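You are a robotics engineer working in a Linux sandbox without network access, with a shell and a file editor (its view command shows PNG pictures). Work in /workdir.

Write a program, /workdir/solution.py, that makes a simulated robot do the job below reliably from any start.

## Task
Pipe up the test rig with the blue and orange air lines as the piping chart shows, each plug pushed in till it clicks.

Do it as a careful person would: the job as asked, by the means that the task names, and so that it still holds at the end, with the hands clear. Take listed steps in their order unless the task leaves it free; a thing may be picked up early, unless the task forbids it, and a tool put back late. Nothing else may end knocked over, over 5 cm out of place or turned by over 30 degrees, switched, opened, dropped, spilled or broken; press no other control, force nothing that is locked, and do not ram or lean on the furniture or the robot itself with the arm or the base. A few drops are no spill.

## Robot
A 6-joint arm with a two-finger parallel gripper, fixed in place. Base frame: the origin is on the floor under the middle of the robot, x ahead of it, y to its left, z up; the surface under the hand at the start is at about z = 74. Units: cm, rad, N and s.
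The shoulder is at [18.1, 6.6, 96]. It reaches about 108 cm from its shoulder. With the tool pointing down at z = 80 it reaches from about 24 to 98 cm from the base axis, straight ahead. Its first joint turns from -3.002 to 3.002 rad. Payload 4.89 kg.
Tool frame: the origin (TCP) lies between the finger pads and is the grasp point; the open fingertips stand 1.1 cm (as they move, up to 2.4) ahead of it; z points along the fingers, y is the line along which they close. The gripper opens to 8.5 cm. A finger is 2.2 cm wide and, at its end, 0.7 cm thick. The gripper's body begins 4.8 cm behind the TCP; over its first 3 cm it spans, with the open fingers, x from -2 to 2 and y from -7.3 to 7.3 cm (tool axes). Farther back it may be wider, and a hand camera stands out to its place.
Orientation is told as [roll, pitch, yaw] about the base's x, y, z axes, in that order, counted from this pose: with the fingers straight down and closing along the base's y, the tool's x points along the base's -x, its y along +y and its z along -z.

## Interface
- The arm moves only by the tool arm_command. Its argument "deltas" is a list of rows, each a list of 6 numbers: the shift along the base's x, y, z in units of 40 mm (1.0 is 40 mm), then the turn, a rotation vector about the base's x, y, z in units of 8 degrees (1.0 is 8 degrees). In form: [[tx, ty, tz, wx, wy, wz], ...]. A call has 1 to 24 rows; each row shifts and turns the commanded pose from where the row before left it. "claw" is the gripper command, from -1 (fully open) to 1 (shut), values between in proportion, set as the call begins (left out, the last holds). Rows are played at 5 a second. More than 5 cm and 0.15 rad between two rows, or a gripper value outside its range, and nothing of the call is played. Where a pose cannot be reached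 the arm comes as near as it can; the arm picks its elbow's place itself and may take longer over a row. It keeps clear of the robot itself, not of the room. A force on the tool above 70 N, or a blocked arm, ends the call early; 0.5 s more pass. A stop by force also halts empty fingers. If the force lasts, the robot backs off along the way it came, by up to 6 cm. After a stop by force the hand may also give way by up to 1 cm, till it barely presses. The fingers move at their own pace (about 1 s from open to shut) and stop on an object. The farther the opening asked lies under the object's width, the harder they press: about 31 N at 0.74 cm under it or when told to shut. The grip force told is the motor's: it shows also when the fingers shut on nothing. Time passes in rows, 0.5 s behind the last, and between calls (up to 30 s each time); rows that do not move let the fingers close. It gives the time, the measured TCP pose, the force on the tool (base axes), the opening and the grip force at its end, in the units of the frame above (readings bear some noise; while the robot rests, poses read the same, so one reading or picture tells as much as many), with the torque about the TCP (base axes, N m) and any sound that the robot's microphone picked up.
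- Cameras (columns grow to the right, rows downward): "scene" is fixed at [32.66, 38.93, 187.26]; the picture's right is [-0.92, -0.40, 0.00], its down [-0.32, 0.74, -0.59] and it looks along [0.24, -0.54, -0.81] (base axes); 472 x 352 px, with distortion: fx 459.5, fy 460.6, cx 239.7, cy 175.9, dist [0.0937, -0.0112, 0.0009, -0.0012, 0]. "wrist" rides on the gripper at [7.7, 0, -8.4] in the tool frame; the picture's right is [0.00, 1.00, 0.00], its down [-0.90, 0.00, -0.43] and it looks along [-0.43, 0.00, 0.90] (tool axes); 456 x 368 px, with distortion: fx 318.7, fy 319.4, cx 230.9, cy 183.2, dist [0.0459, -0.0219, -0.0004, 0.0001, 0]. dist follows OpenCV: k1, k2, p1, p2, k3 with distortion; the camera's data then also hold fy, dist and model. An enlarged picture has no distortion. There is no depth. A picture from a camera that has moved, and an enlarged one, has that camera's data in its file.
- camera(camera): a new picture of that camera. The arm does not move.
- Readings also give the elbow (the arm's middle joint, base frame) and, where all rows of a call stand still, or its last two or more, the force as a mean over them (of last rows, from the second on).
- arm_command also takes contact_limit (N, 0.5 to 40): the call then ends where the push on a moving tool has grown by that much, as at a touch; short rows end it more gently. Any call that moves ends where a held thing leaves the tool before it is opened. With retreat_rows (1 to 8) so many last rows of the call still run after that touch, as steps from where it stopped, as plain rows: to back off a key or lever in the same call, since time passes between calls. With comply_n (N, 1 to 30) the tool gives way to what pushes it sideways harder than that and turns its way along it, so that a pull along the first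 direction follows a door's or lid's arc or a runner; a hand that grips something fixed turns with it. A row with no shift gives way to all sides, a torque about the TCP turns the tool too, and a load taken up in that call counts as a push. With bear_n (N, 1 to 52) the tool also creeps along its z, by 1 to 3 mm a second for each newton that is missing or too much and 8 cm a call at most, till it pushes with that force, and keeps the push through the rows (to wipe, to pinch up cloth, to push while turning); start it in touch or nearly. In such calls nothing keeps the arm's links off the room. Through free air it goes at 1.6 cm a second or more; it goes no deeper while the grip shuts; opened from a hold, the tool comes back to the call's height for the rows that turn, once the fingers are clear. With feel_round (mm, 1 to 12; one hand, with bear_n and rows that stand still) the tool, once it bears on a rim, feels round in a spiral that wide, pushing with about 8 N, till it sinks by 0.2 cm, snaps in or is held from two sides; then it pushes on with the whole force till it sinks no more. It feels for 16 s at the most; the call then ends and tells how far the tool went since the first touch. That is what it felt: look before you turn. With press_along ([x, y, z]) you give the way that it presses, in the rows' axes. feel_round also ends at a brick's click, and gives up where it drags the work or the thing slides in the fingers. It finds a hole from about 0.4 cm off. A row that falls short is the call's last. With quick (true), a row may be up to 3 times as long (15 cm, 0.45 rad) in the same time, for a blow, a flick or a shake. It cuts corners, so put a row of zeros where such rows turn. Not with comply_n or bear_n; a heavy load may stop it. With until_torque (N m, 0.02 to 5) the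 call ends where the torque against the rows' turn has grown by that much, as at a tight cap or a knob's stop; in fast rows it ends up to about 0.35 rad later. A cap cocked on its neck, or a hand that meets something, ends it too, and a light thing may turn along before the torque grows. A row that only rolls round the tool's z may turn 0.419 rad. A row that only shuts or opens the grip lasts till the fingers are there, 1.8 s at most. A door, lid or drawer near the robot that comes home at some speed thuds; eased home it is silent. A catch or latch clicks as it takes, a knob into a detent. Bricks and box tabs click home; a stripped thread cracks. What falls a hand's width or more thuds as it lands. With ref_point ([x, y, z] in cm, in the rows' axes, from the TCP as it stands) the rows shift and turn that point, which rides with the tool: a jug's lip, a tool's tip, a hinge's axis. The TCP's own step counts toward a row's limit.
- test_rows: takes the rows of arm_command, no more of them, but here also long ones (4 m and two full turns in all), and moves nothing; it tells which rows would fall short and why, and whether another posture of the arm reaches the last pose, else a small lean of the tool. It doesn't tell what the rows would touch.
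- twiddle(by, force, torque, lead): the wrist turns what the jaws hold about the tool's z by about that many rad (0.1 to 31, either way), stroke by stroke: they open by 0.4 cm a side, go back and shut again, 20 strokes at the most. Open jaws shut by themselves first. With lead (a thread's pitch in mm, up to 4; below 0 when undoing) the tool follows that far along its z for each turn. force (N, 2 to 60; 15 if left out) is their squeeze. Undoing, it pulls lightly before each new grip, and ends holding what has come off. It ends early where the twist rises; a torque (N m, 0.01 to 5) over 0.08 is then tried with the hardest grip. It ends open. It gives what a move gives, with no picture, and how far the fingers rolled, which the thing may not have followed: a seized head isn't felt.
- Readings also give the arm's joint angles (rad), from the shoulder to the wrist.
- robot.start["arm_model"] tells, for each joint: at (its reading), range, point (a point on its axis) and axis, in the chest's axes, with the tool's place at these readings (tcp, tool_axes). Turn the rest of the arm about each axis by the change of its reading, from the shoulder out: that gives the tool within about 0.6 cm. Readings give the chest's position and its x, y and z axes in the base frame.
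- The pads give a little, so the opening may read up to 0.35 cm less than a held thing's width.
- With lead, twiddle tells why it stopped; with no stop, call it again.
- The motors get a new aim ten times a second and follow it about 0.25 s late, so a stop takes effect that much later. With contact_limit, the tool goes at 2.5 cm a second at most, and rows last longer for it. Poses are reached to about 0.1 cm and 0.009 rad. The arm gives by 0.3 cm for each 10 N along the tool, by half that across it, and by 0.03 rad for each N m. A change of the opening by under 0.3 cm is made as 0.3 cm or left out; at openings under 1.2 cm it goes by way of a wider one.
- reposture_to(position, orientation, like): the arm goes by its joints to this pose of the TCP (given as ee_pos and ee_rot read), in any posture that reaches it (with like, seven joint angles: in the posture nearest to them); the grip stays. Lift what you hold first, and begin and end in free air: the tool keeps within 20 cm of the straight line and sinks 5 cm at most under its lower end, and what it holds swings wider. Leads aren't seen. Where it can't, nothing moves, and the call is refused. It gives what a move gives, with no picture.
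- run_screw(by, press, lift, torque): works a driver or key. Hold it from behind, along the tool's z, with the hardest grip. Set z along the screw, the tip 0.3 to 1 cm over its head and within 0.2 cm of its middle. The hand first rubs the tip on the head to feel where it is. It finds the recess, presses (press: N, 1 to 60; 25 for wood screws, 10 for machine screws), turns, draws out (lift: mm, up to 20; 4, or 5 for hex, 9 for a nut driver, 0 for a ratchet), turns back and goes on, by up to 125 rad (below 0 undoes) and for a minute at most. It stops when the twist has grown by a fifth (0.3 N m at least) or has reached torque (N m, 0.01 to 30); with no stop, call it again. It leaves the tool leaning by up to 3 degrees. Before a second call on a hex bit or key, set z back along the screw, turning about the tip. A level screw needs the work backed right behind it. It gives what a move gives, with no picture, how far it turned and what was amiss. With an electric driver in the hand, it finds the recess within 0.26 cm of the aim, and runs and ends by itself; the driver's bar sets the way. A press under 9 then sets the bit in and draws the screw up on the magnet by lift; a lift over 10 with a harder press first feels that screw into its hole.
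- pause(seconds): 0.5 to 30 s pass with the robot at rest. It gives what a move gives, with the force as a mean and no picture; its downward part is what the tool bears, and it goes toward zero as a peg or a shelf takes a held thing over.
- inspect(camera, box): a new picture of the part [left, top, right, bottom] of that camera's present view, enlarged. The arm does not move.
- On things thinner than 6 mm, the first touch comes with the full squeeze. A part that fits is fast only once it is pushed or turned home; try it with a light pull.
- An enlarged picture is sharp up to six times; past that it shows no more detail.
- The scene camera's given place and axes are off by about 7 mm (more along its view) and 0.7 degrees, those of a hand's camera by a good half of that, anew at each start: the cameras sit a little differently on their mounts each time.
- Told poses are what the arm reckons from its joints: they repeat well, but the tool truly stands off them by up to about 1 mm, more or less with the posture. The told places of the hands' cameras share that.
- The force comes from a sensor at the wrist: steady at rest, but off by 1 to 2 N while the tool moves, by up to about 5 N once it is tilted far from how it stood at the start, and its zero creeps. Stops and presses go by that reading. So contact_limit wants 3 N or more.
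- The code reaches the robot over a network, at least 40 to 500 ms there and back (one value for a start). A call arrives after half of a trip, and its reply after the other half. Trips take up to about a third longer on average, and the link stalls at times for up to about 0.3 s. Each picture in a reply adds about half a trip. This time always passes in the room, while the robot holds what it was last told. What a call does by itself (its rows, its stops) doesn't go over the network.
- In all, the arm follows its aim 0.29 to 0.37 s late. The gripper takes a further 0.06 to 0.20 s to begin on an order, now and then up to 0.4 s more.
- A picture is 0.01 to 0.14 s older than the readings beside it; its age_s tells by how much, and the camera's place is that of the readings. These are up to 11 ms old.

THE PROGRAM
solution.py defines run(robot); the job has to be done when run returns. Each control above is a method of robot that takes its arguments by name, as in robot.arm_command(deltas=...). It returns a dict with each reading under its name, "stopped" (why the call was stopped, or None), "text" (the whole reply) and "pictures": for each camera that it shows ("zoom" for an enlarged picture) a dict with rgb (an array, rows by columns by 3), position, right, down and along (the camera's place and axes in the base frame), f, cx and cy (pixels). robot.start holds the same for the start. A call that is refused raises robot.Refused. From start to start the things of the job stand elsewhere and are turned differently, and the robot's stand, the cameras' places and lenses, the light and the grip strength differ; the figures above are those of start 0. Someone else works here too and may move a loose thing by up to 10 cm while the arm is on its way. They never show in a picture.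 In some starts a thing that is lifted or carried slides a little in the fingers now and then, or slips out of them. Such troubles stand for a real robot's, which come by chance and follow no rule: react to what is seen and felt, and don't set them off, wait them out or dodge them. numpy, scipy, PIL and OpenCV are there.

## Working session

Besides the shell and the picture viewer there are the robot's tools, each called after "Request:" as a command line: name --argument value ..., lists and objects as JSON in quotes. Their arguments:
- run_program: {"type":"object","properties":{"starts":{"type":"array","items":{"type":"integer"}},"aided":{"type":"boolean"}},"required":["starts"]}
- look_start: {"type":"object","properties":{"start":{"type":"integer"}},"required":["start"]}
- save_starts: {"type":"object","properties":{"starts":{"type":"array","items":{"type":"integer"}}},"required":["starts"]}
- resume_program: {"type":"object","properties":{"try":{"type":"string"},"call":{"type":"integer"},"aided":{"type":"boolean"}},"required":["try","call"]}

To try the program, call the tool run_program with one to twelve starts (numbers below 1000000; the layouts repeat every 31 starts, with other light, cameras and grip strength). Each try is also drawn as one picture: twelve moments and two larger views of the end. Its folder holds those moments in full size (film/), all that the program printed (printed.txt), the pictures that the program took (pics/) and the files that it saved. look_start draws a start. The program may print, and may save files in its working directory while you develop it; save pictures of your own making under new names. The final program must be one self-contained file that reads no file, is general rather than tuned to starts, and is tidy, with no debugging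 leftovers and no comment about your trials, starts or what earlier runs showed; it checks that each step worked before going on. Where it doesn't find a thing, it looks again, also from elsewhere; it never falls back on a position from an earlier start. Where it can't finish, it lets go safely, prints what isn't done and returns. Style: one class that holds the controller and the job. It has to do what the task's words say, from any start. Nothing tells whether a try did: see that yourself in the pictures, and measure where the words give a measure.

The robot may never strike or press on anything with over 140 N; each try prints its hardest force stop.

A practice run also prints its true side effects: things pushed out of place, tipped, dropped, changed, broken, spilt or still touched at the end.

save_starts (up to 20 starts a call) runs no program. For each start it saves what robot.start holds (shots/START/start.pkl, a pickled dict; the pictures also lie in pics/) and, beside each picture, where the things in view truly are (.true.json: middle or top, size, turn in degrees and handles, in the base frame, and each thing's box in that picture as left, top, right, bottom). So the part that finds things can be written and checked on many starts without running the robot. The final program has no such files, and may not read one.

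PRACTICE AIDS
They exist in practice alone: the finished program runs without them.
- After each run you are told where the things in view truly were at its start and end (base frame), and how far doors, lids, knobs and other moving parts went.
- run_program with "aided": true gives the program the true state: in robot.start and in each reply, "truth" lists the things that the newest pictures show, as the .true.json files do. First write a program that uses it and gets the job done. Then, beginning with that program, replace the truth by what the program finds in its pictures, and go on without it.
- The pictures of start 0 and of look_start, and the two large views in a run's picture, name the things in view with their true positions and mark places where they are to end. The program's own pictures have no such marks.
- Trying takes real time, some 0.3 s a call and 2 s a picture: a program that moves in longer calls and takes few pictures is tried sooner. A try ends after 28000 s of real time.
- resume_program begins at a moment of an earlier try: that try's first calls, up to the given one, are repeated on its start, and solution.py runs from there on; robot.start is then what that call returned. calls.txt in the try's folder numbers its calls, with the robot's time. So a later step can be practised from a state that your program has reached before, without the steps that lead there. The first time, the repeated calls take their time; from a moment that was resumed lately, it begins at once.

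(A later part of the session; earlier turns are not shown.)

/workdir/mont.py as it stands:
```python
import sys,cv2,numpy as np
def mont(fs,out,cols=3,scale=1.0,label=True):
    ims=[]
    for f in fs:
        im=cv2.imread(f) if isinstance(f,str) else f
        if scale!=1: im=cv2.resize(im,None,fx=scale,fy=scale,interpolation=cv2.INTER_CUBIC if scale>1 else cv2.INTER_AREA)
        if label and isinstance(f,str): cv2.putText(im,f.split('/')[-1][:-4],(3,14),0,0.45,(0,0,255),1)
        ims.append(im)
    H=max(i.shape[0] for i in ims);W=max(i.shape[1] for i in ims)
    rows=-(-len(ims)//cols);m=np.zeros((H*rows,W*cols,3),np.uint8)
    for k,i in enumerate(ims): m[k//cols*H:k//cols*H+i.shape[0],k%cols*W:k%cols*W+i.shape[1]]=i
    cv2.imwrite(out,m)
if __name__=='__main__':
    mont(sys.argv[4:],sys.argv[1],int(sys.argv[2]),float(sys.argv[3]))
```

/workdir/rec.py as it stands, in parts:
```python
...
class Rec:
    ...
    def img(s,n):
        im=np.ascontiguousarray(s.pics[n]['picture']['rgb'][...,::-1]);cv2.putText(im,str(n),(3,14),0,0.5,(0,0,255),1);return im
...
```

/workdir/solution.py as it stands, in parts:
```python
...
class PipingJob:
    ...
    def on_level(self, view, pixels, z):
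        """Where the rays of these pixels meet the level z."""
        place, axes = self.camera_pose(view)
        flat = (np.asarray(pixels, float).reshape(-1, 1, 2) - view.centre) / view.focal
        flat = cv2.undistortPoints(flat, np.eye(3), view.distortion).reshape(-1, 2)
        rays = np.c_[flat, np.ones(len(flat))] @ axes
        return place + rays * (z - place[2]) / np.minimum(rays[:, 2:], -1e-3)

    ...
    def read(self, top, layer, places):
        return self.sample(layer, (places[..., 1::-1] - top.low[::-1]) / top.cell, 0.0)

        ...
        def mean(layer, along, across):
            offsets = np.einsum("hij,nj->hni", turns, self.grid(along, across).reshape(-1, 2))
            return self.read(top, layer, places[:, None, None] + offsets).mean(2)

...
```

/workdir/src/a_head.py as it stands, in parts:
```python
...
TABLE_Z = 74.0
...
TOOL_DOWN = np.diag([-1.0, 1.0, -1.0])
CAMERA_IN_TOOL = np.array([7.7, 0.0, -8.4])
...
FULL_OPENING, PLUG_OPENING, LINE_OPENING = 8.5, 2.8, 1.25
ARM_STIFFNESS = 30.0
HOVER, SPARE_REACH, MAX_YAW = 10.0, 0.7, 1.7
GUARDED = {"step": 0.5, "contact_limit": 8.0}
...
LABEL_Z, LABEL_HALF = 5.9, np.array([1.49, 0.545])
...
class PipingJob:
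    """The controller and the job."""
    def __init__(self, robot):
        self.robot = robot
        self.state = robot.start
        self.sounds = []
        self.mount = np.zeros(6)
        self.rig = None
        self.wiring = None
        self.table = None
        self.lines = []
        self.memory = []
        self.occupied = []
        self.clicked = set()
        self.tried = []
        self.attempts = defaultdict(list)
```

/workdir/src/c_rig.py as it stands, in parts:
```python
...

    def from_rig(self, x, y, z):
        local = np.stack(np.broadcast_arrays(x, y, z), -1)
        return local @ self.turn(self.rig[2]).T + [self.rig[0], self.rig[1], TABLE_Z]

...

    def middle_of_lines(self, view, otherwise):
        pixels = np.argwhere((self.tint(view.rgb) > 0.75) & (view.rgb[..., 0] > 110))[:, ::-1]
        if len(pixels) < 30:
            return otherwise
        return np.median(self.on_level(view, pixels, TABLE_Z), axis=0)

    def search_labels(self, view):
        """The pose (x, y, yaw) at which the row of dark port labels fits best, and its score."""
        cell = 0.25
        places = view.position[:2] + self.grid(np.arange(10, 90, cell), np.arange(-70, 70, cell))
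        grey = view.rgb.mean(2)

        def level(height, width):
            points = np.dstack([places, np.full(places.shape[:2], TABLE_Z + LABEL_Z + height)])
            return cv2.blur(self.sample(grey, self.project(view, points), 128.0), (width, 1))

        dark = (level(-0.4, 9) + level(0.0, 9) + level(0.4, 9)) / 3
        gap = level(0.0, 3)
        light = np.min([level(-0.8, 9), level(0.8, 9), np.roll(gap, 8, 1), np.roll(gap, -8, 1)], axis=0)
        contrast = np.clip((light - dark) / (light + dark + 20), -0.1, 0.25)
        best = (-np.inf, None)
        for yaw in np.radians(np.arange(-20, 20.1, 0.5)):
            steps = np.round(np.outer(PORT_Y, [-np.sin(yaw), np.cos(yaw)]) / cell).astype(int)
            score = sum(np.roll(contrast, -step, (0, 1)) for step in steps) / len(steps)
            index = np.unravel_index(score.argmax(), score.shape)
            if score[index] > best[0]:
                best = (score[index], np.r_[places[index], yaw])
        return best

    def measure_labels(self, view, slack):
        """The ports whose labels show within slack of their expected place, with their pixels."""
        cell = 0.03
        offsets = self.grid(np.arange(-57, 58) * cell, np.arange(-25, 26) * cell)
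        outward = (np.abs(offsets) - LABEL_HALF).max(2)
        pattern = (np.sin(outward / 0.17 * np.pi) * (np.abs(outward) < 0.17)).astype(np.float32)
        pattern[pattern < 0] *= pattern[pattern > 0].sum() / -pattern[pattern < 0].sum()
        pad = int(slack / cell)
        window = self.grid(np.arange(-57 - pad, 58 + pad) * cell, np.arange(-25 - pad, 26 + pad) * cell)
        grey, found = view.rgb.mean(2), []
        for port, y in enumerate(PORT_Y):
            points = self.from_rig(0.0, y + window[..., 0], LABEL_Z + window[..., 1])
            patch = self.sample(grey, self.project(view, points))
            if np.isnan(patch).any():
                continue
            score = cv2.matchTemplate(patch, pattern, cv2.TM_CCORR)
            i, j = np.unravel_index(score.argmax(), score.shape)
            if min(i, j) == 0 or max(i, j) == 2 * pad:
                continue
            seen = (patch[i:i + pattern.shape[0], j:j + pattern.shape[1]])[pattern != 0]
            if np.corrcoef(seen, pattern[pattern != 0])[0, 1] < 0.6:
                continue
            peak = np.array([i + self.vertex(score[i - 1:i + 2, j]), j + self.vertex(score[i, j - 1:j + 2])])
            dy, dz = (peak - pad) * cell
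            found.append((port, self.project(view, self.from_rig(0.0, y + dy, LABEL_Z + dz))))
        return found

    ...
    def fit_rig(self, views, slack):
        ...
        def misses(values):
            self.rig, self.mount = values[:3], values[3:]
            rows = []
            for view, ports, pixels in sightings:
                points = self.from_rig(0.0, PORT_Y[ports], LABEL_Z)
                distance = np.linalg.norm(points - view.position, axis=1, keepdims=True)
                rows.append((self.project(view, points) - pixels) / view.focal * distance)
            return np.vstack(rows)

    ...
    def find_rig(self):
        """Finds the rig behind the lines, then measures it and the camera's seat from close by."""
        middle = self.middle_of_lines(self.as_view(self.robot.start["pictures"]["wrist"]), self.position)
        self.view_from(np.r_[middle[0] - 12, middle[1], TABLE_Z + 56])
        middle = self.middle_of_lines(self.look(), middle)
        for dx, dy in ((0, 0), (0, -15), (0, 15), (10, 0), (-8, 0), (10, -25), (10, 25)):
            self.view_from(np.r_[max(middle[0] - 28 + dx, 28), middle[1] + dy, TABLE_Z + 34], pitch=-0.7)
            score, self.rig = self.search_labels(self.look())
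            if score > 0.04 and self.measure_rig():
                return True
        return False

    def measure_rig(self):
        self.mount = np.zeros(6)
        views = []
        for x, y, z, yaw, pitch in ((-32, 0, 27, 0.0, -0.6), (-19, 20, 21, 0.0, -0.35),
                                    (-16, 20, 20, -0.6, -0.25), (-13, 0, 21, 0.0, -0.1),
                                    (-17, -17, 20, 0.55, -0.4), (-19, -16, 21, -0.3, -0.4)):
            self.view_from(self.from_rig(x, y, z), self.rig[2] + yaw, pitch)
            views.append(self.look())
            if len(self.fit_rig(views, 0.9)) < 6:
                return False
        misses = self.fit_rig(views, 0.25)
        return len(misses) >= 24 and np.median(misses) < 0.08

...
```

View /workdir/v/a.png

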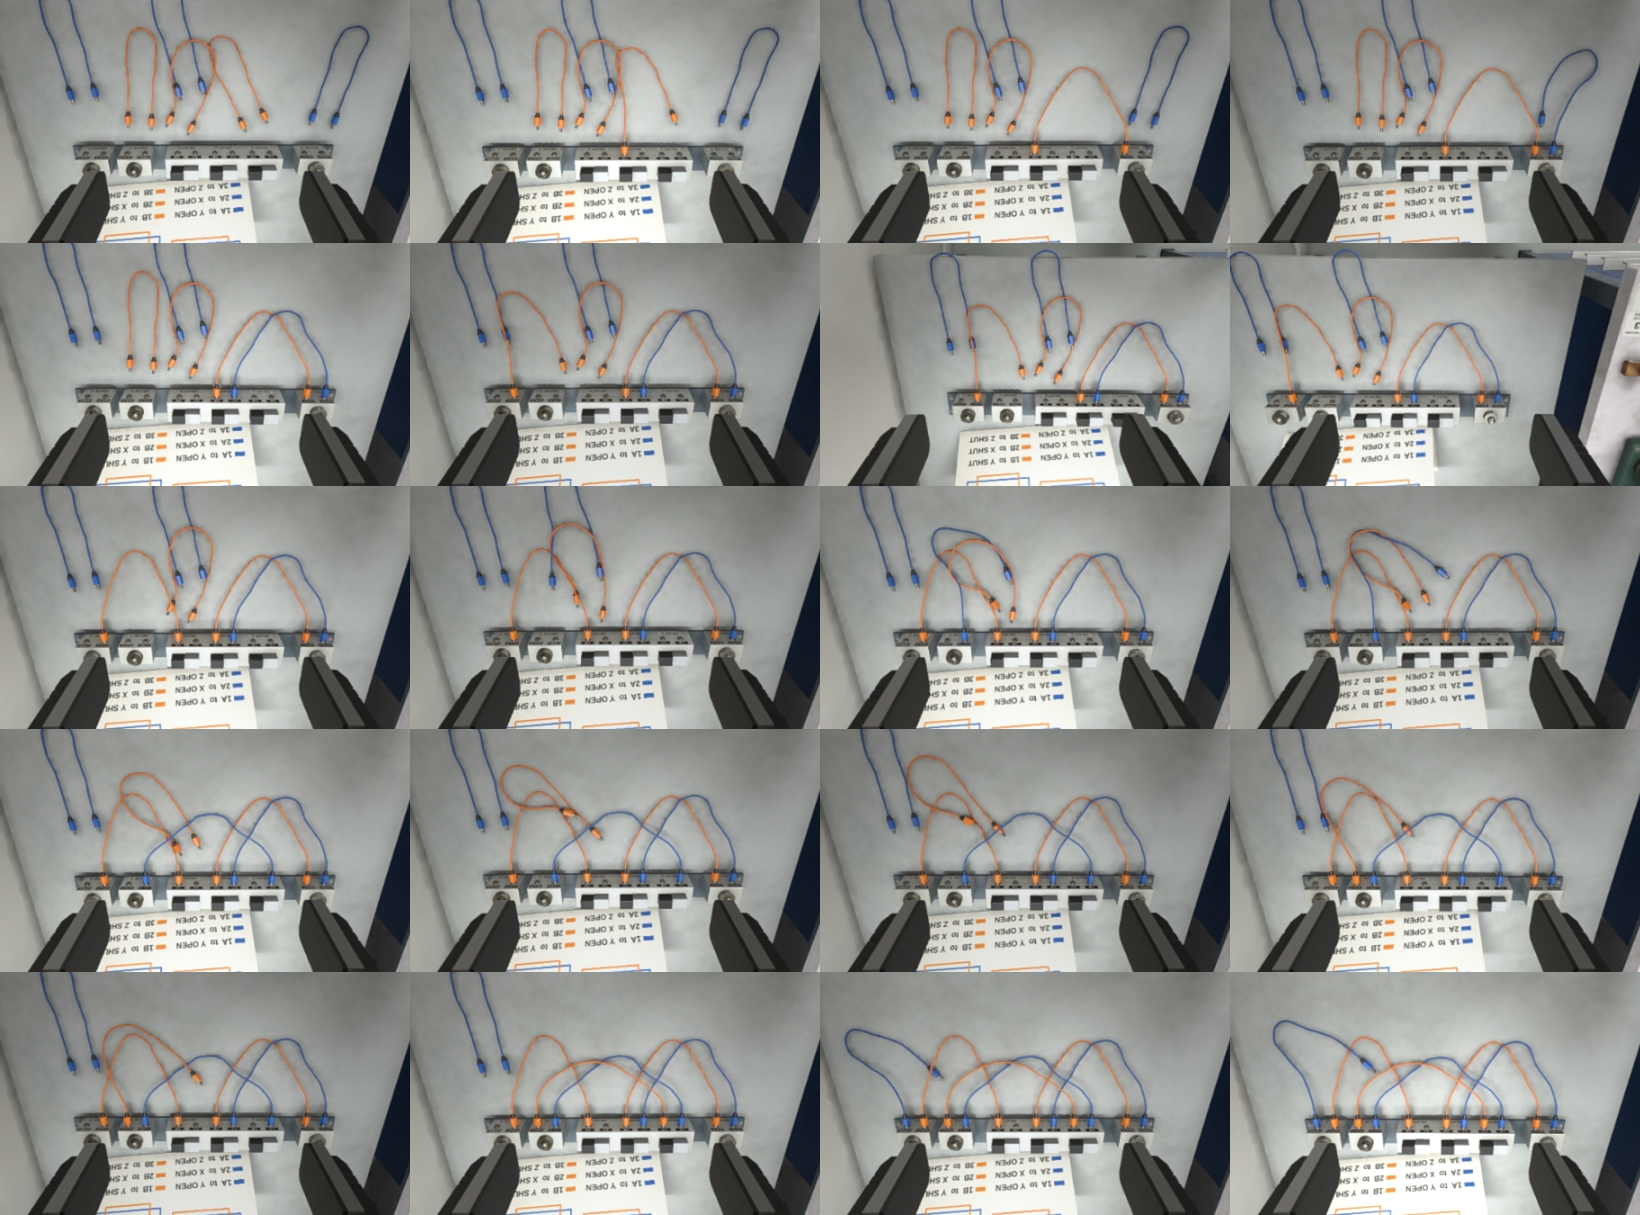

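```bash
cd /workdir && grep -n -E "^\s+\.(34[89]|35[0-9]|36[0-1]) " runs/013_start0/log.txt | cut -c1-230; grep -n -E "^\s+\.(27[5-9]|28[0-7]) " runs/013_start9/log.txt | cut -c1-230; python3 - <<'E'
from rec import *
r=Rec('013_start9');q=Rec('013_start0')
ns=[n for n,p in q.pics.items() if 340<n<368];print(ns)
ns2=[n for n,p in r.pics.items() if 270<n<295];print(ns2)
mont([r.img(112),q.img(419),q.img(350),r.img(276),q.img(348),q.img(363)],'v/a.png',3,1)
E
```

```text
436:      .349 t759.1 [ 19.06  -6.56 -40.78] [63.58, -39.19, 86.75] [0.002, 0.0, -0.316] [0.05, -0.28, -0.76] 8.52  
440:      .351 t762.1 [-2.46  1.08 -4.07] [61.11, -38.12, 82.74] [0.004, 0.0, -0.384] [0.2, 0.6, -0.1] 1.24  
441:      .352 t766.0 [ 0.01  0.01 -6.06] [61.1, -38.12, 76.62] [-0.004, 0.005, -0.393] [-0.09, 0.18, -0.54] 1.24  
442:      .353 t767.9 [0. 0. 0.] [61.09, -38.11, 76.63] [-0.009, 0.0, -0.393] [-0.27, 0.0, -0.33] 0.68  
444:      .354 t770.6 [-4.16  1.71  0.71] [58.15, -37.04, 77.31] [-0.009, -0.014, -0.389] [4.1, -1.8, -0.1] 0.68 stopped in row 10: the force on the tool changed by as much as was asked; the commanded pose now lies on the row's li
445:      .355 t772.4 [0.   0.   2.37] [58.18, -36.97, 79.52] [-0.009, -0.005, -0.387] [2.6, -0.6, -1.2] 0.68  
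446:      .356 t774.6 [-1.11 -9.15  0.  ] [57.99, -38.94, 79.44] [0.002, 0.0, -0.391] [5.4, -0.9, -0.9] 0.68 stopped in row 7: the force on the tool changed by as much as was asked; the commanded pose now lies on the row's line, a
447:      .357 t776.9 [ 0.    0.   -2.59] [58.12, -38.94, 77.07] [0.002, -0.004, -0.389] [8.0, 0.9, 1.8] 0.68  
448:      .358 t780.2 [0. 0. 0.] [58.42, -38.92, 77.28] [0.005, -0.007, -0.389] [2.38, 2.19, 0.05] 1.72  
449:      .359 t782.5 [-0.06 -0.01  7.  ] [58.07, -38.93, 83.76] [0.005, -0.005, -0.388] [11.0, -0.3, -3.3] 1.6  
453:      .360 t784.9 [-13.61   6.26  43.84] [58.65, -37.91, 88.62] [0.023, -0.072, -0.31] [28.4, -5.0, -17.9] 3.6 stopped in row 4: the force on the tool passed its limit at 82 N (the readings are from after the stop); the comman
325:      .275 t610.3 [ 25.5   -5.35 -40.87] [80.02, -38.12, 86.69] [0.004, 0.003, -0.103] [0.53, -0.4, 0.35] 8.53  
329:      .277 t613.7 [-4.19  0.13 -4.12] [75.81, -38.03, 82.54] [0.002, 0.0, -0.031] [0.5, 0.3, -0.2] 1.25  
330:      .278 t617.6 [ 0.02  0.04 -5.97] [75.83, -38.0, 76.57] [0.002, 0.0, -0.031] [0.13, 0.04, 0.85] 1.25  
331:      .279 t619.5 [0. 0. 0.] [75.83, -38.0, 76.57] [-0.007, -0.004, -0.031] [-0.11, -0.03, 0.7] 0.32  
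333:      .280 t622.5 [-4.5   0.14  0.72] [71.29, -37.87, 77.31] [-0.007, -0.004, -0.031] [0.2, 0.9, 0.4] 0.32  
334:      .281 t624.5 [0.   0.   2.26] [71.32, -37.86, 79.49] [-0.007, -0.004, -0.031] [0.4, -0.5, -0.8] 0.32  
335:      .282 t626.3 [-1.49  0.85  0.  ] [69.86, -37.09, 79.54] [0.002, 0.0, -0.031] [-0.2, 0.3, 0.0] 0.32  
336:      .283 t628.6 [-0.03  0.08 -2.69] [69.79, -37.06, 76.83] [0.005, -0.007, -0.032] [0.2, -0.7, 0.5] 0.32  
337:      .284 t630.7 [0. 0. 0.] [69.79, -37.06, 76.83] [0.005, -0.007, -0.032] [0.22, -0.5, 0.86] 1.6  
338:      .285 t632.5 [-0.05 -0.03  7.  ] [69.79, -37.07, 83.84] [0.005, -0.009, -0.032] [1.0, 0.3, -0.1] 1.6  
342:      .286 t635.0 [-15.34   4.32  43.76] [69.14, -35.55, 90.5] [0.051, -0.075, 0.047] [26.3, -4.0, -20.6] 5.36 stopped in row 4: the force on the tool passed its limit at 92 N (the readings are from after the stop); the comman
[346, 347, 348, 350, 361, 362, 363, 365, 366, 367]
[272, 273, 274, 276, 287, 288, 289, 291, 292, 293]
```

View /workdir/v/a.png

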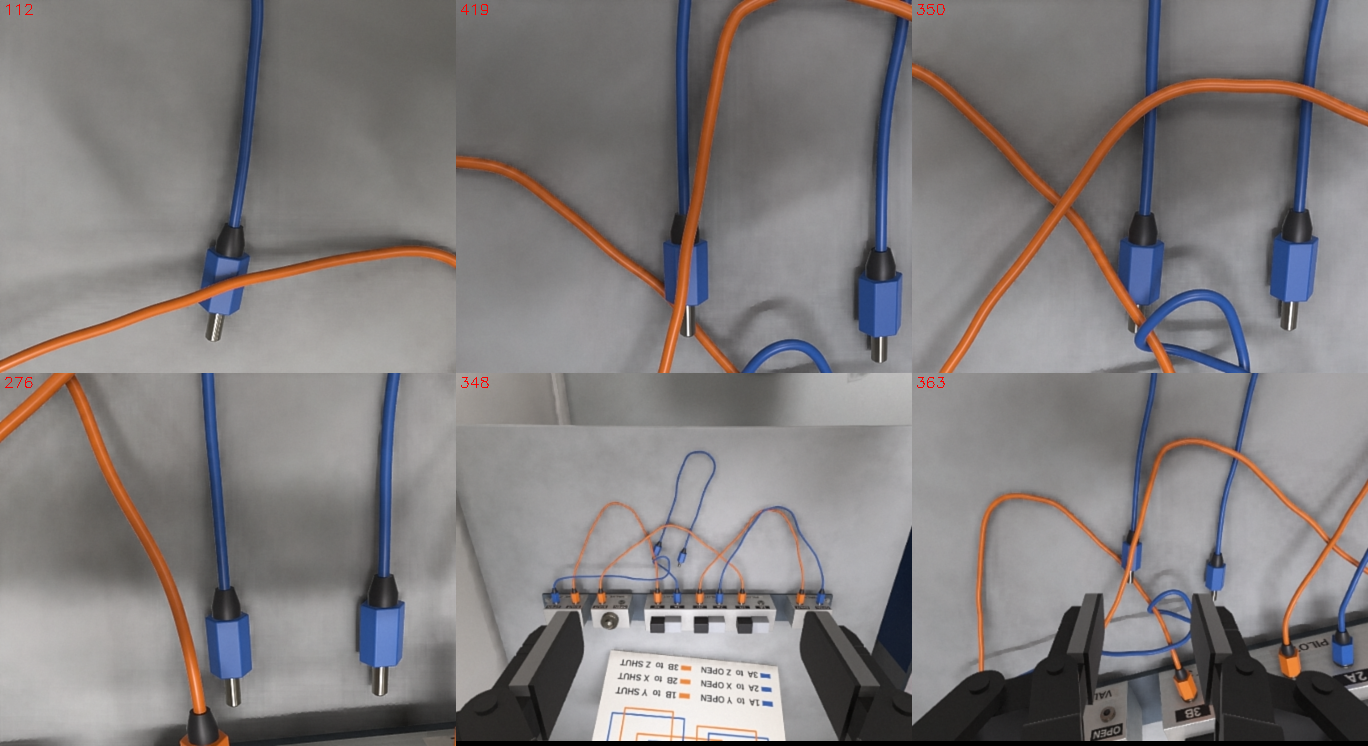

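```bash
cd /workdir && python3 - <<'E'
from rec import *
r=Rec('013_start9')
mont([r.img(274),r.img(287),r.img(288),r.img(289),r.img(291),r.img(293)],'v/a.png',3,1)
E
ls runs/013_start9/pics | sed -n 1,400p | tr '\n' ' ' | cut -c1-900; grep -E "^\s*28[0-9]" runs/013_start9/calls.txt | cut -c1-200
```

```text
000_scene.json 000_scene.png 000_wrist.json 000_wrist.png 002_wrist.json 002_wrist.png 005_wrist.json 005_wrist.png 007_wrist.json 007_wrist.png 010_wrist.json 010_wrist.png 012_wrist.json 012_wrist.png 015_wrist.json 015_wrist.png 017_wrist.json 017_wrist.png 020_wrist.json 020_wrist.png 022_wrist.json 022_wrist.png 023_zoom.json 023_zoom.png 026_wrist.json 026_wrist.png 027_zoom.json 027_zoom.png 029_wrist.json 029_wrist.png 030_zoom.json 030_zoom.png 033_zoom.json 033_zoom.png 034_zoom.json 034_zoom.png 035_wrist.json 035_wrist.png 038_zoom.json 038_zoom.png 053_zoom.json 053_zoom.png 054_zoom.json 054_zoom.png 055_wrist.json 055_wrist.png 058_zoom.json 058_zoom.png 068_zoom.json 068_zoom.png 082_zoom.json 082_zoom.png 083_zoom.json 083_zoom.png 084_wrist.json 084_wrist.png 087_zoom.json 087_zoom.png 098_zoom.json 098_zoom.png 110_zoom.json 110_zoom.png 111_zoom.json 111_zoom.png 112_
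280 622.5 s arm_command
281 624.5 s arm_command
282 626.3 s arm_command
283 628.6 s arm_command
284 630.7 s arm_command
285 632.5 s arm_command
286 635.0 s arm_command
287 635.3 s inspect
288 635.8 s inspect
289 636.2 s camera
```

View /workdir/v/a.png

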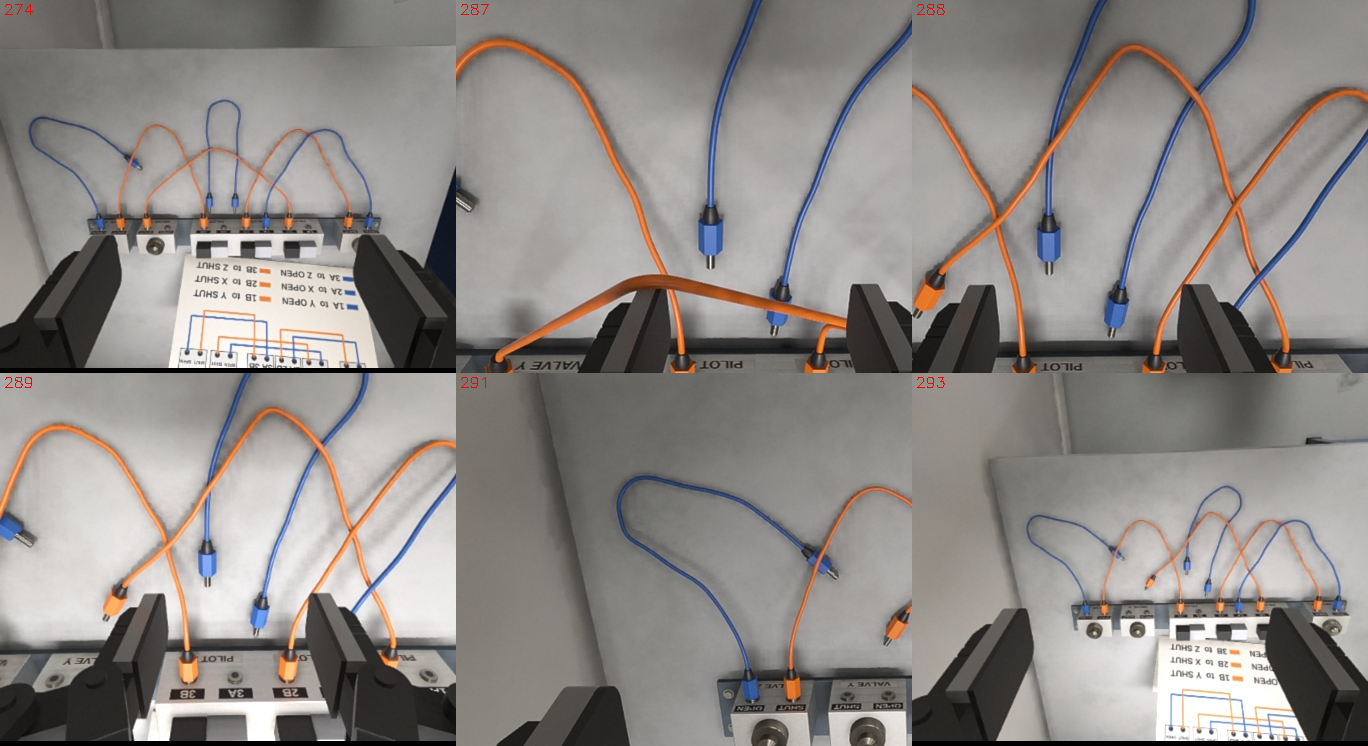

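```bash
cd /workdir && python3 - <<'E'
import pickle,numpy as np,json,glob
np.set_printoptions(precision=2,suppress=True,linewidth=170)
s=pickle.load(open('shots/0/start.pkl','rb'))
print(s.keys());m=s['arm_model'];print({k:np.array(v) for k,v in m.items() if k in('at','range')})
t=json.load(open(glob.glob('shots/0/pics/*scene.true.json')[0]))
print(type(t), t[:3] if isinstance(t,list) else list(t)[:5])
for n in range(31):
    t=json.load(open(glob.glob(f'shots/{n}/pics/*scene.true.json')[0]))
    T=t if isinstance(t,list) else t['things']
    L=[x for x in T if 'air line' in x['name']]
    if n<1: print(sorted({x['name'] for x in T}))
E
cat t7.py | head -40; cat t8.py | head -40
```

```text
dict_keys(['stopped', 'text', 'time', 'ee_pos', 'ee_rot', 'force', 'torque', 'gripper_width', 'grip_force', 'joint angles', 'elbow', 'chest position', 'chest axes', 'pictures', 'arm_model'])
{'at': array([-1.07, -0.11,  0.  ,  1.85,  1.74,  1.57, -1.07]), 'range': array([[-2.97,  2.97],
       [-1.66,  1.95],
       [ 0.  ,  0.  ],
       [ 0.03,  2.86],
       [-1.15,  4.76],
       [-2.97,  2.97],
       [-3.05,  3.05]])}
<class 'dict'> ['time_s', 'things']
['blue air line', 'blue line plug', 'orange air line', 'orange line plug']
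from rec import *
r=Rec('012');r.view(24);j=r.j;rig,m=j.rig.copy(),j.mount.copy();ims=[]
for n in(12,10,14):
    v=r.view(n);j.rig,j.mount=rig,m
    im=cv2.resize(v.rgb[...,::-1].astype(np.uint8),None,fx=2,fy=2,interpolation=cv2.INTER_CUBIC)
    for (x,z),c in(((0,6.8),(0,0,255)),((1.0,6.8),(0,255,0)),((1.0,9.3),(255,0,0)),((-1.0,0.0),(255,0,255)),((-1.0,0.6),(0,255,255))):
        p=j.project(v,j.from_rig(x,np.linspace(-30,30,60),z))*2+.5;cv2.polylines(im,[(p*16).astype(np.int32)],False,c,1,cv2.LINE_AA,4)
    ims.append(im[150:600,200:750])
mont(ims,'v/a.png',3)
from rec import *
ims=[]
for run,n in(('013_start9',112),('013_start0',369),('013_start0',419),('013_start6',244),('013_start6',259),('013_start6',274)):
    r=Rec(run);j=r.j
    e=[e for e in r.of('examine') if e['n']==n][0]
    v=r.view(n);p=Plug(*e['args'][0])
    top=j.top_view([v],p.position-3*p.axes[:,0],np.array([8.,8.]),0.06)
    print(n,p.position,round(j.heading(p),2),[(q.position,round(j.heading(q),2),round(q.score,2)) for q in j.loose_plugs(top,p.colour)])
    ims.append(r.img(n))
mont(ims[2:]+[r.img(k) for k in(282,293,304,410)],'v/a.png',4,0.8)
```

```bash
cd /workdir && cp -r src src_old && cp solution.py old.py && head -c 1500 t1.py; echo ----; head -c 1200 t3.py; ls runs/011_start3; grep -h rig runs/013*/log.txt | grep -v _rig; ls v | head -30
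```

```text
from cam import *
import pickle,json
for i in range(31):
    d=pickle.load(open(f'shots/{i}/start.pkl','rb'))
    t=json.load(open(f'shots/{i}/pics/000_scene.true.json'))
    P=np.array([x['centre'] for x in t['things'] if 'plug' in x['name']])
    out=[]
    for n in ('scene','wrist'):
        c=Cam(d['pictures'][n]);f=c.rgb.astype(float)
        m=(f[...,0]-f[...,2]>0.45*f[...,0])&(f[...,0]>110)&(f[...,1]<0.8*f[...,0])
        uv=np.argwhere(m)[:,::-1]
        if len(uv)<5: out.append(None);continue
        p=c.hit(uv,2,74.4);p=p[np.hypot(p[:,0],p[:,1])<100]
        out.append((len(p),np.round(np.median(p,0)[:2]-P.mean(0)[:2])))
    print(i,np.round(P.mean(0)[:2]),out)
----
import pickle,json,numpy as np
from types import SimpleNamespace
from solution import *
np.set_printoptions(precision=2,suppress=True,linewidth=160)
def need(j,p,yaw,roll_max):
    for pitch in np.arange(0,0.9,0.02):
        A=j.turn(yaw)@j.turn(roll=-roll_max)@j.turn(pitch=-pitch)@TOOL_DOWN
        if j.spare_reach(p-1.9*A[:,2],A)>1.5: return round(pitch,2)
for i in range(31):
    st=pickle.load(open(f'shots/{i}/start.pkl','rb'));j=PipingJob(SimpleNamespace(start=st))
    T=sum((json.load(open(f'shots/{i}/pics/000_{c}.true.json'))['things'] for c in('scene','wrist')),[])
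    P=[(np.array(t['centre']),np.radians(t['yaw']+90)) for t in T if 'plug' in t['name']]
    P=[(p,(h+np.pi/2)%np.pi-np.pi/2) for p,h in P]
    w=min(P,key=lambda q:j.spare_reach(q[0],TOOL_DOWN))
    print(i,w[0],round(w[1],2),round(j.spare_reach(w[0]+[0,0,1.9],TOOL_DOWN),1),need(j,w[0],w[1],0),need(j,w[0],w[1],0.15),set(t['name'] for t in T if 'line' not in t['name']),st['chest position'],st['ee_pos'])
for f in [(89.9,-21.9),(84.3,-32.6),(76,-38),(85.4,-28),(90,-28),(85,-38)]:
    print(f,[need(j,np.array([f[0]-1.9,f[1]-28.25,78.2]),0,r) for r in(0,0.15,0.3,0.45)])
calls.txt
film
film.png
pics
printed.txt
solution.py
survey.pkl
   rig [ 74.76 -32.66   0.  ] [-0.2   0.02 -0.57] [-1.45 -0.56 -0.54]
   rig [ 74.86 -37.63  -0.  ] [ 0.07 -0.46 -0.81] [-3.62 -6.79  0.5 ]
   rig [ 84.75 -32.78  -0.  ] [-0.2   0.29  0.36] [-1.96  1.52 -4.79]
a.png
b.png
sc0.png
sc1.png
sc2.png
wr0.png
wr1.png
```

```bash
cd /workdir && cat > src/b_motion.py <<'E'
    # ------------------------------------------------------------------ motion

    @staticmethod
    def turn(yaw=0.0, pitch=0.0, roll=0.0):
        return Rotation.from_euler("xyz", [roll, pitch, yaw]).as_matrix()

    @staticmethod
    def wrap(angle):
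        return (angle + np.pi) % (2 * np.pi) - np.pi

    @staticmethod
    def grid(first, second):
        return np.stack(np.meshgrid(first, second, indexing="ij"), -1)

    def from_base(self, point):
        return (np.asarray(point, float) - [self.rig[0], self.rig[1], TABLE_Z]) @ self.turn(self.rig[2])

    @property
    def position(self):
        return self.from_base(self.state["ee_pos"])

    @property
    def axes(self):
        return self.turn(-self.rig[2]) @ self.turn(*self.state["ee_rot"][::-1]) @ TOOL_DOWN

    @property
    def force(self):
        return np.array(self.state.get("mean force", self.state["force"]), float) @ self.turn(self.rig[2])

    def angles(self, axes):
        """The tool's yaw, pitch and roll; the yaw does not wrap within the wrist's range."""
        yaw, pitch, roll = Rotation.from_matrix(axes @ TOOL_DOWN).as_euler("ZYX")
        return np.array([MIDDLE_YAW + self.wrap(yaw - MIDDLE_YAW), pitch, roll])

    def move(self, position, axes=None, step=4.8, rest=1, opening=None, **options):
        """Goes evenly to a pose and rests for some rows; tells whether nothing stopped the arm."""
        to_base = self.turn(self.rig[2])
        way = to_base @ (position - self.position)
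        start = self.angles(self.axes)
        end = start if axes is None else self.angles(axes)
        count = int(np.ceil(max(np.linalg.norm(way) / step, np.linalg.norm(end - start) / 0.105)))
        poses = [to_base @ self.turn(*angles) for angles in np.linspace(start, end, count + 1)]
        rows = [np.r_[way / count / 4.0, Rotation.from_matrix(after @ before.T).as_rotvec() / np.radians(8.0)].tolist()
                for before, after in zip(poses, poses[1:])] + [[0.0] * 6] * rest
        if opening is not None:
            options["claw"] = float(1.0 - 2.0 * opening / FULL_OPENING)
        for first in range(0, len(rows), 24):
            self.state = self.robot.arm_command(deltas=rows[first:first + 24], **options)
            self.sounds.append(str(self.state.get("heard") or ""))
            if self.state["stopped"]:
                return False
        return True

    def shift(self, by, **options):
        return self.move(self.position + by, **options)

    def set_opening(self, opening):
        self.shift(np.zeros(3), rest=3, opening=opening)

    def spare_reach(self, position, axes):
        """How far the arm is from being stretched out at this pose."""
        model = self.robot.start["arm_model"]
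        point, axis = np.array(model["point"]), np.array(model["axis"])
        tool_length = (np.array(model["tcp"]) - point[5]) @ axis[6]
        wrist = np.array(model["tcp"]) - tool_length * axis[6]
        sideways, crank = (wrist - point[0]) @ axis[1], (point[4] - wrist) @ axis[5]
        links = np.linalg.norm(np.cross([point[3] - point[1], point[4] - point[3]], axis[1]), axis=1)
        offset = position - tool_length * axes[:, 2] - self.from_base(point[0] + self.robot.start["chest position"])
        out = np.sqrt(max(offset[0] ** 2 + offset[1] ** 2 - sideways ** 2, 1.0))
        heading = np.arctan2(offset[1], offset[0]) - np.arctan2(sideways, out)
        lean = np.arctan2(axes[:2, 2] @ [np.cos(heading), np.sin(heading)], -axes[2, 2])
        return links.sum() - np.hypot(out - crank * np.cos(lean), offset[2] - crank * np.sin(lean))

    def view_from(self, place, yaw=0.0, pitch=0.0, roll=0.0):
        """Brings the hand camera to a place, or as near as the arm reaches, with the fingers wide open."""
        axes = self.turn(yaw, pitch, roll) @ TOOL_DOWN
        position = place - axes @ CAMERA_IN_TOOL
        for _ in range(12):
            if self.spare_reach(position, axes) < 2.0:
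                position = position + [-0.6, 0.4, -0.7]
        self.move(position, axes, rest=2, opening=FULL_OPENING)

    # ------------------------------------------------------------------ pictures

    @staticmethod
    def as_view(picture):
        axes = np.array([picture["right"], picture["down"], picture["along"]], float)
        return SimpleNamespace(
            rgb=np.asarray(picture["rgb"], np.float32),
            position=np.array(picture["position"], float),
            axes=Rotation.from_matrix(axes).as_matrix(),
            focal=np.array([picture["f"], picture.get("fy", picture["f"])], float),
            centre=np.array([picture["cx"], picture["cy"]], float),
            distortion=np.array(picture.get("dist", np.zeros(5)), float))

    def look(self):
        return self.as_view(self.robot.camera(camera="wrist")["pictures"]["wrist"])

    def enlarge(self, pixels):
        """An enlarged picture of the part of the present view that holds these pixels."""
        size = np.array(self.robot.start["pictures"]["wrist"]["rgb"].shape[1::-1])
        low, high = np.clip(pixels.min(0), 0, size), np.clip(pixels.max(0), 0, size)
        half = size / 2 * np.clip(((high - low) / size).max(), 1 / 6, 0.9)
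        middle = np.clip((low + high) / 2, half, size - half)
        box = np.r_[middle - half, middle + half].round().astype(int).tolist()
        return self.as_view(self.robot.inspect(camera="wrist", box=box)["pictures"]["zoom"])

    def look_at(self, points):
        """An enlarged picture that shows these points."""
        then, now = (self.turn(*state["ee_rot"][::-1]) for state in (self.robot.start, self.state))
        view = self.as_view(self.robot.start["pictures"]["wrist"])
        view.axes = view.axes @ then @ now.T
        view.position = self.state["ee_pos"] + now @ TOOL_DOWN @ CAMERA_IN_TOOL
        return self.enlarge(self.project(view, points).reshape(-1, 2))

    def camera_pose(self, view):
        """The camera's place and axes, corrected for how it sits on its mount."""
        tilt = cv2.Rodrigues(self.mount[3:])[0]
        return self.from_base(view.position + self.mount[:3] @ view.axes), tilt @ view.axes @ self.turn(self.rig[2])

    def pixels_per_cm(self, view, points):
        return view.focal[0] / np.linalg.norm(points - self.camera_pose(view)[0], axis=-1)

    def project(self, view, points):
        place, axes = self.camera_pose(view)
        local = (np.asarray(points, float) - place) @ axes.T
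        flat = np.clip(local[..., :2] / np.maximum(local[..., 2:], 1e-3), -1.4, 1.4)
        x, y = flat[..., 0], flat[..., 1]
        k1, k2, p1, p2, k3 = view.distortion
        r2 = x * x + y * y
        gain = 1 + r2 * (k1 + r2 * (k2 + r2 * k3))
        bent = np.stack([x * gain + 2 * p1 * x * y + p2 * (r2 + 2 * x * x),
                         y * gain + 2 * p2 * x * y + p1 * (r2 + 2 * y * y)], -1)
        return bent * view.focal + view.centre

    def on_table(self, view, pixels):
        """Where the rays of these pixels meet the table."""
        place, axes = self.camera_pose(view)
        flat = (np.asarray(pixels, float).reshape(-1, 1, 2) - view.centre) / view.focal
        flat = cv2.undistortPoints(flat, np.eye(3), view.distortion).reshape(-1, 2)
        rays = np.c_[flat, np.ones(len(flat))] @ axes
        return place - rays * place[2] / np.minimum(rays[:, 2:], -1e-3)

    @staticmethod
    def points(x, y, z):
        return np.stack(np.broadcast_arrays(x, y, z), -1).astype(float)

    @staticmethod
    def sample(image, pixels, outside=np.nan):
        """The image's values at pixels (column, row) given in an array of any shape."""
        pixels = np.asarray(pixels, float)
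        return ndimage.map_coordinates(image, [pixels[..., 1], pixels[..., 0]], order=1, cval=outside)

    @staticmethod
    def white_balance(rgb):
        """The gains that take the light's own colour out of a picture of mostly grey things."""
        pixels = rgb.reshape(-1, 3)[::7] + 1.0
        pixels = pixels[(pixels.max(1) < 1.45 * pixels.min(1)) & (pixels.min(1) > 35) & (pixels.max(1) < 250)]
        return np.median(pixels.mean(1, keepdims=True) / pixels, axis=0) if len(pixels) else np.ones(3)

    def tint(self, rgb):
        """About 1 on orange, -1 on blue and 0 on grey."""
        balanced = rgb * self.white_balance(rgb)
        red, blue = balanced[..., 0], balanced[..., 2]
        return (red - blue) / (red + blue + 40.0) / 0.42

E
python3 - <<'E'
s=open('/workdir/src/c_rig.py').read()
a=s.index("    def from_rig");b=s.index("    def middle_of_lines")
s=s[:a]+s[b:]
def rep(x,y):
    global s
    assert x in s,x
    s=s.replace(x,y)
rep("self.on_level(view, pixels, TABLE_Z)","self.on_table(view, pixels)")
rep("places = view.position[:2] + self.grid","places = self.camera_pose(view)[0][:2] + self.grid")
rep("points = np.dstack([places, np.full(places.shape[:2], TABLE_Z + LABEL_Z + height)])","points = self.points(places[..., 0], places[..., 1], LABEL_Z + height)")
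rep("self.from_rig(","self.points(")
rep("""                distance = np.linalg.norm(points - view.position, axis=1, keepdims=True)
                rows.append((self.project(view, points) - pixels) / view.focal * distance)""","""                rows.append((self.project(view, points) - pixels) / self.pixels_per_cm(view, points)[:, None])""")
rep("TABLE_Z + 56","56.0");rep("TABLE_Z + 34","34.0")
rep("""            self.view_from(np.r_[max(""","""            self.rig, self.mount = np.zeros(3), np.zeros(6)
            self.view_from(np.r_[max(""")
rep("""        self.mount = np.zeros(6)
        views = []""","""        views = []""")
rep("self.view_from(self.points(x, y, z), self.rig[2] + yaw, pitch)","self.view_from(np.array([x, y, z]), yaw, pitch)")
rep("self.view_from(self.points(x, y, z), self.rig[2], -1.05)","self.view_from(np.array([x, y, z]), pitch=-1.05)")
open('/workdir/src/c_rig.py','w').write(s)
s=open('/workdir/src/a_head.py').read()
rep("self.rig = None","self.rig = np.zeros(3)")
rep("HOVER, SPARE_REACH, MAX_YAW = 10.0, 0.7, 1.7","HOVER, SPARE_REACH = 10.0, 0.7\nMIDDLE_YAW, YAW_RANGE = -0.7, 2.4")
open('/workdir/src/a_head.py','w').write(s)
E
cat > src/z_survey.py <<'E'


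import pickle
def run(robot):
    j = PipingJob(robot)
    print(j.find_rig(), j.rig, j.mount)
    out = []
    for x, y, z, pitch, roll in ((-40, 18, 58, 0.0, -0.2), (-42, -13, 56, 0.0, 0.15), (-19, 3, 52, 0.25, -0.04), (-52, 0, 56, -0.2, 0)):
        j.view_from(np.array([x, y, z], float), 0.0, pitch, roll)
        print(j.position + j.axes @ CAMERA_IN_TOOL, j.state["stopped"], j.state["joint angles"], j.state["time"])
        out.append([j.look_at(j.points([-30.0, -30.0, 1.0, 1.0], [-2.0 * s, 44.0 * s] * 2, [0, 0, 4, 4])) for s in (-1, 1)])
    pickle.dump((j.rig, j.mount, out), open("s3.pkl", "wb"))
E
cat src/a_head.py src/b_motion.py src/c_rig.py src/z_survey.py > solution.py && python3 -c "import solution"
```

```text
(no output)
```

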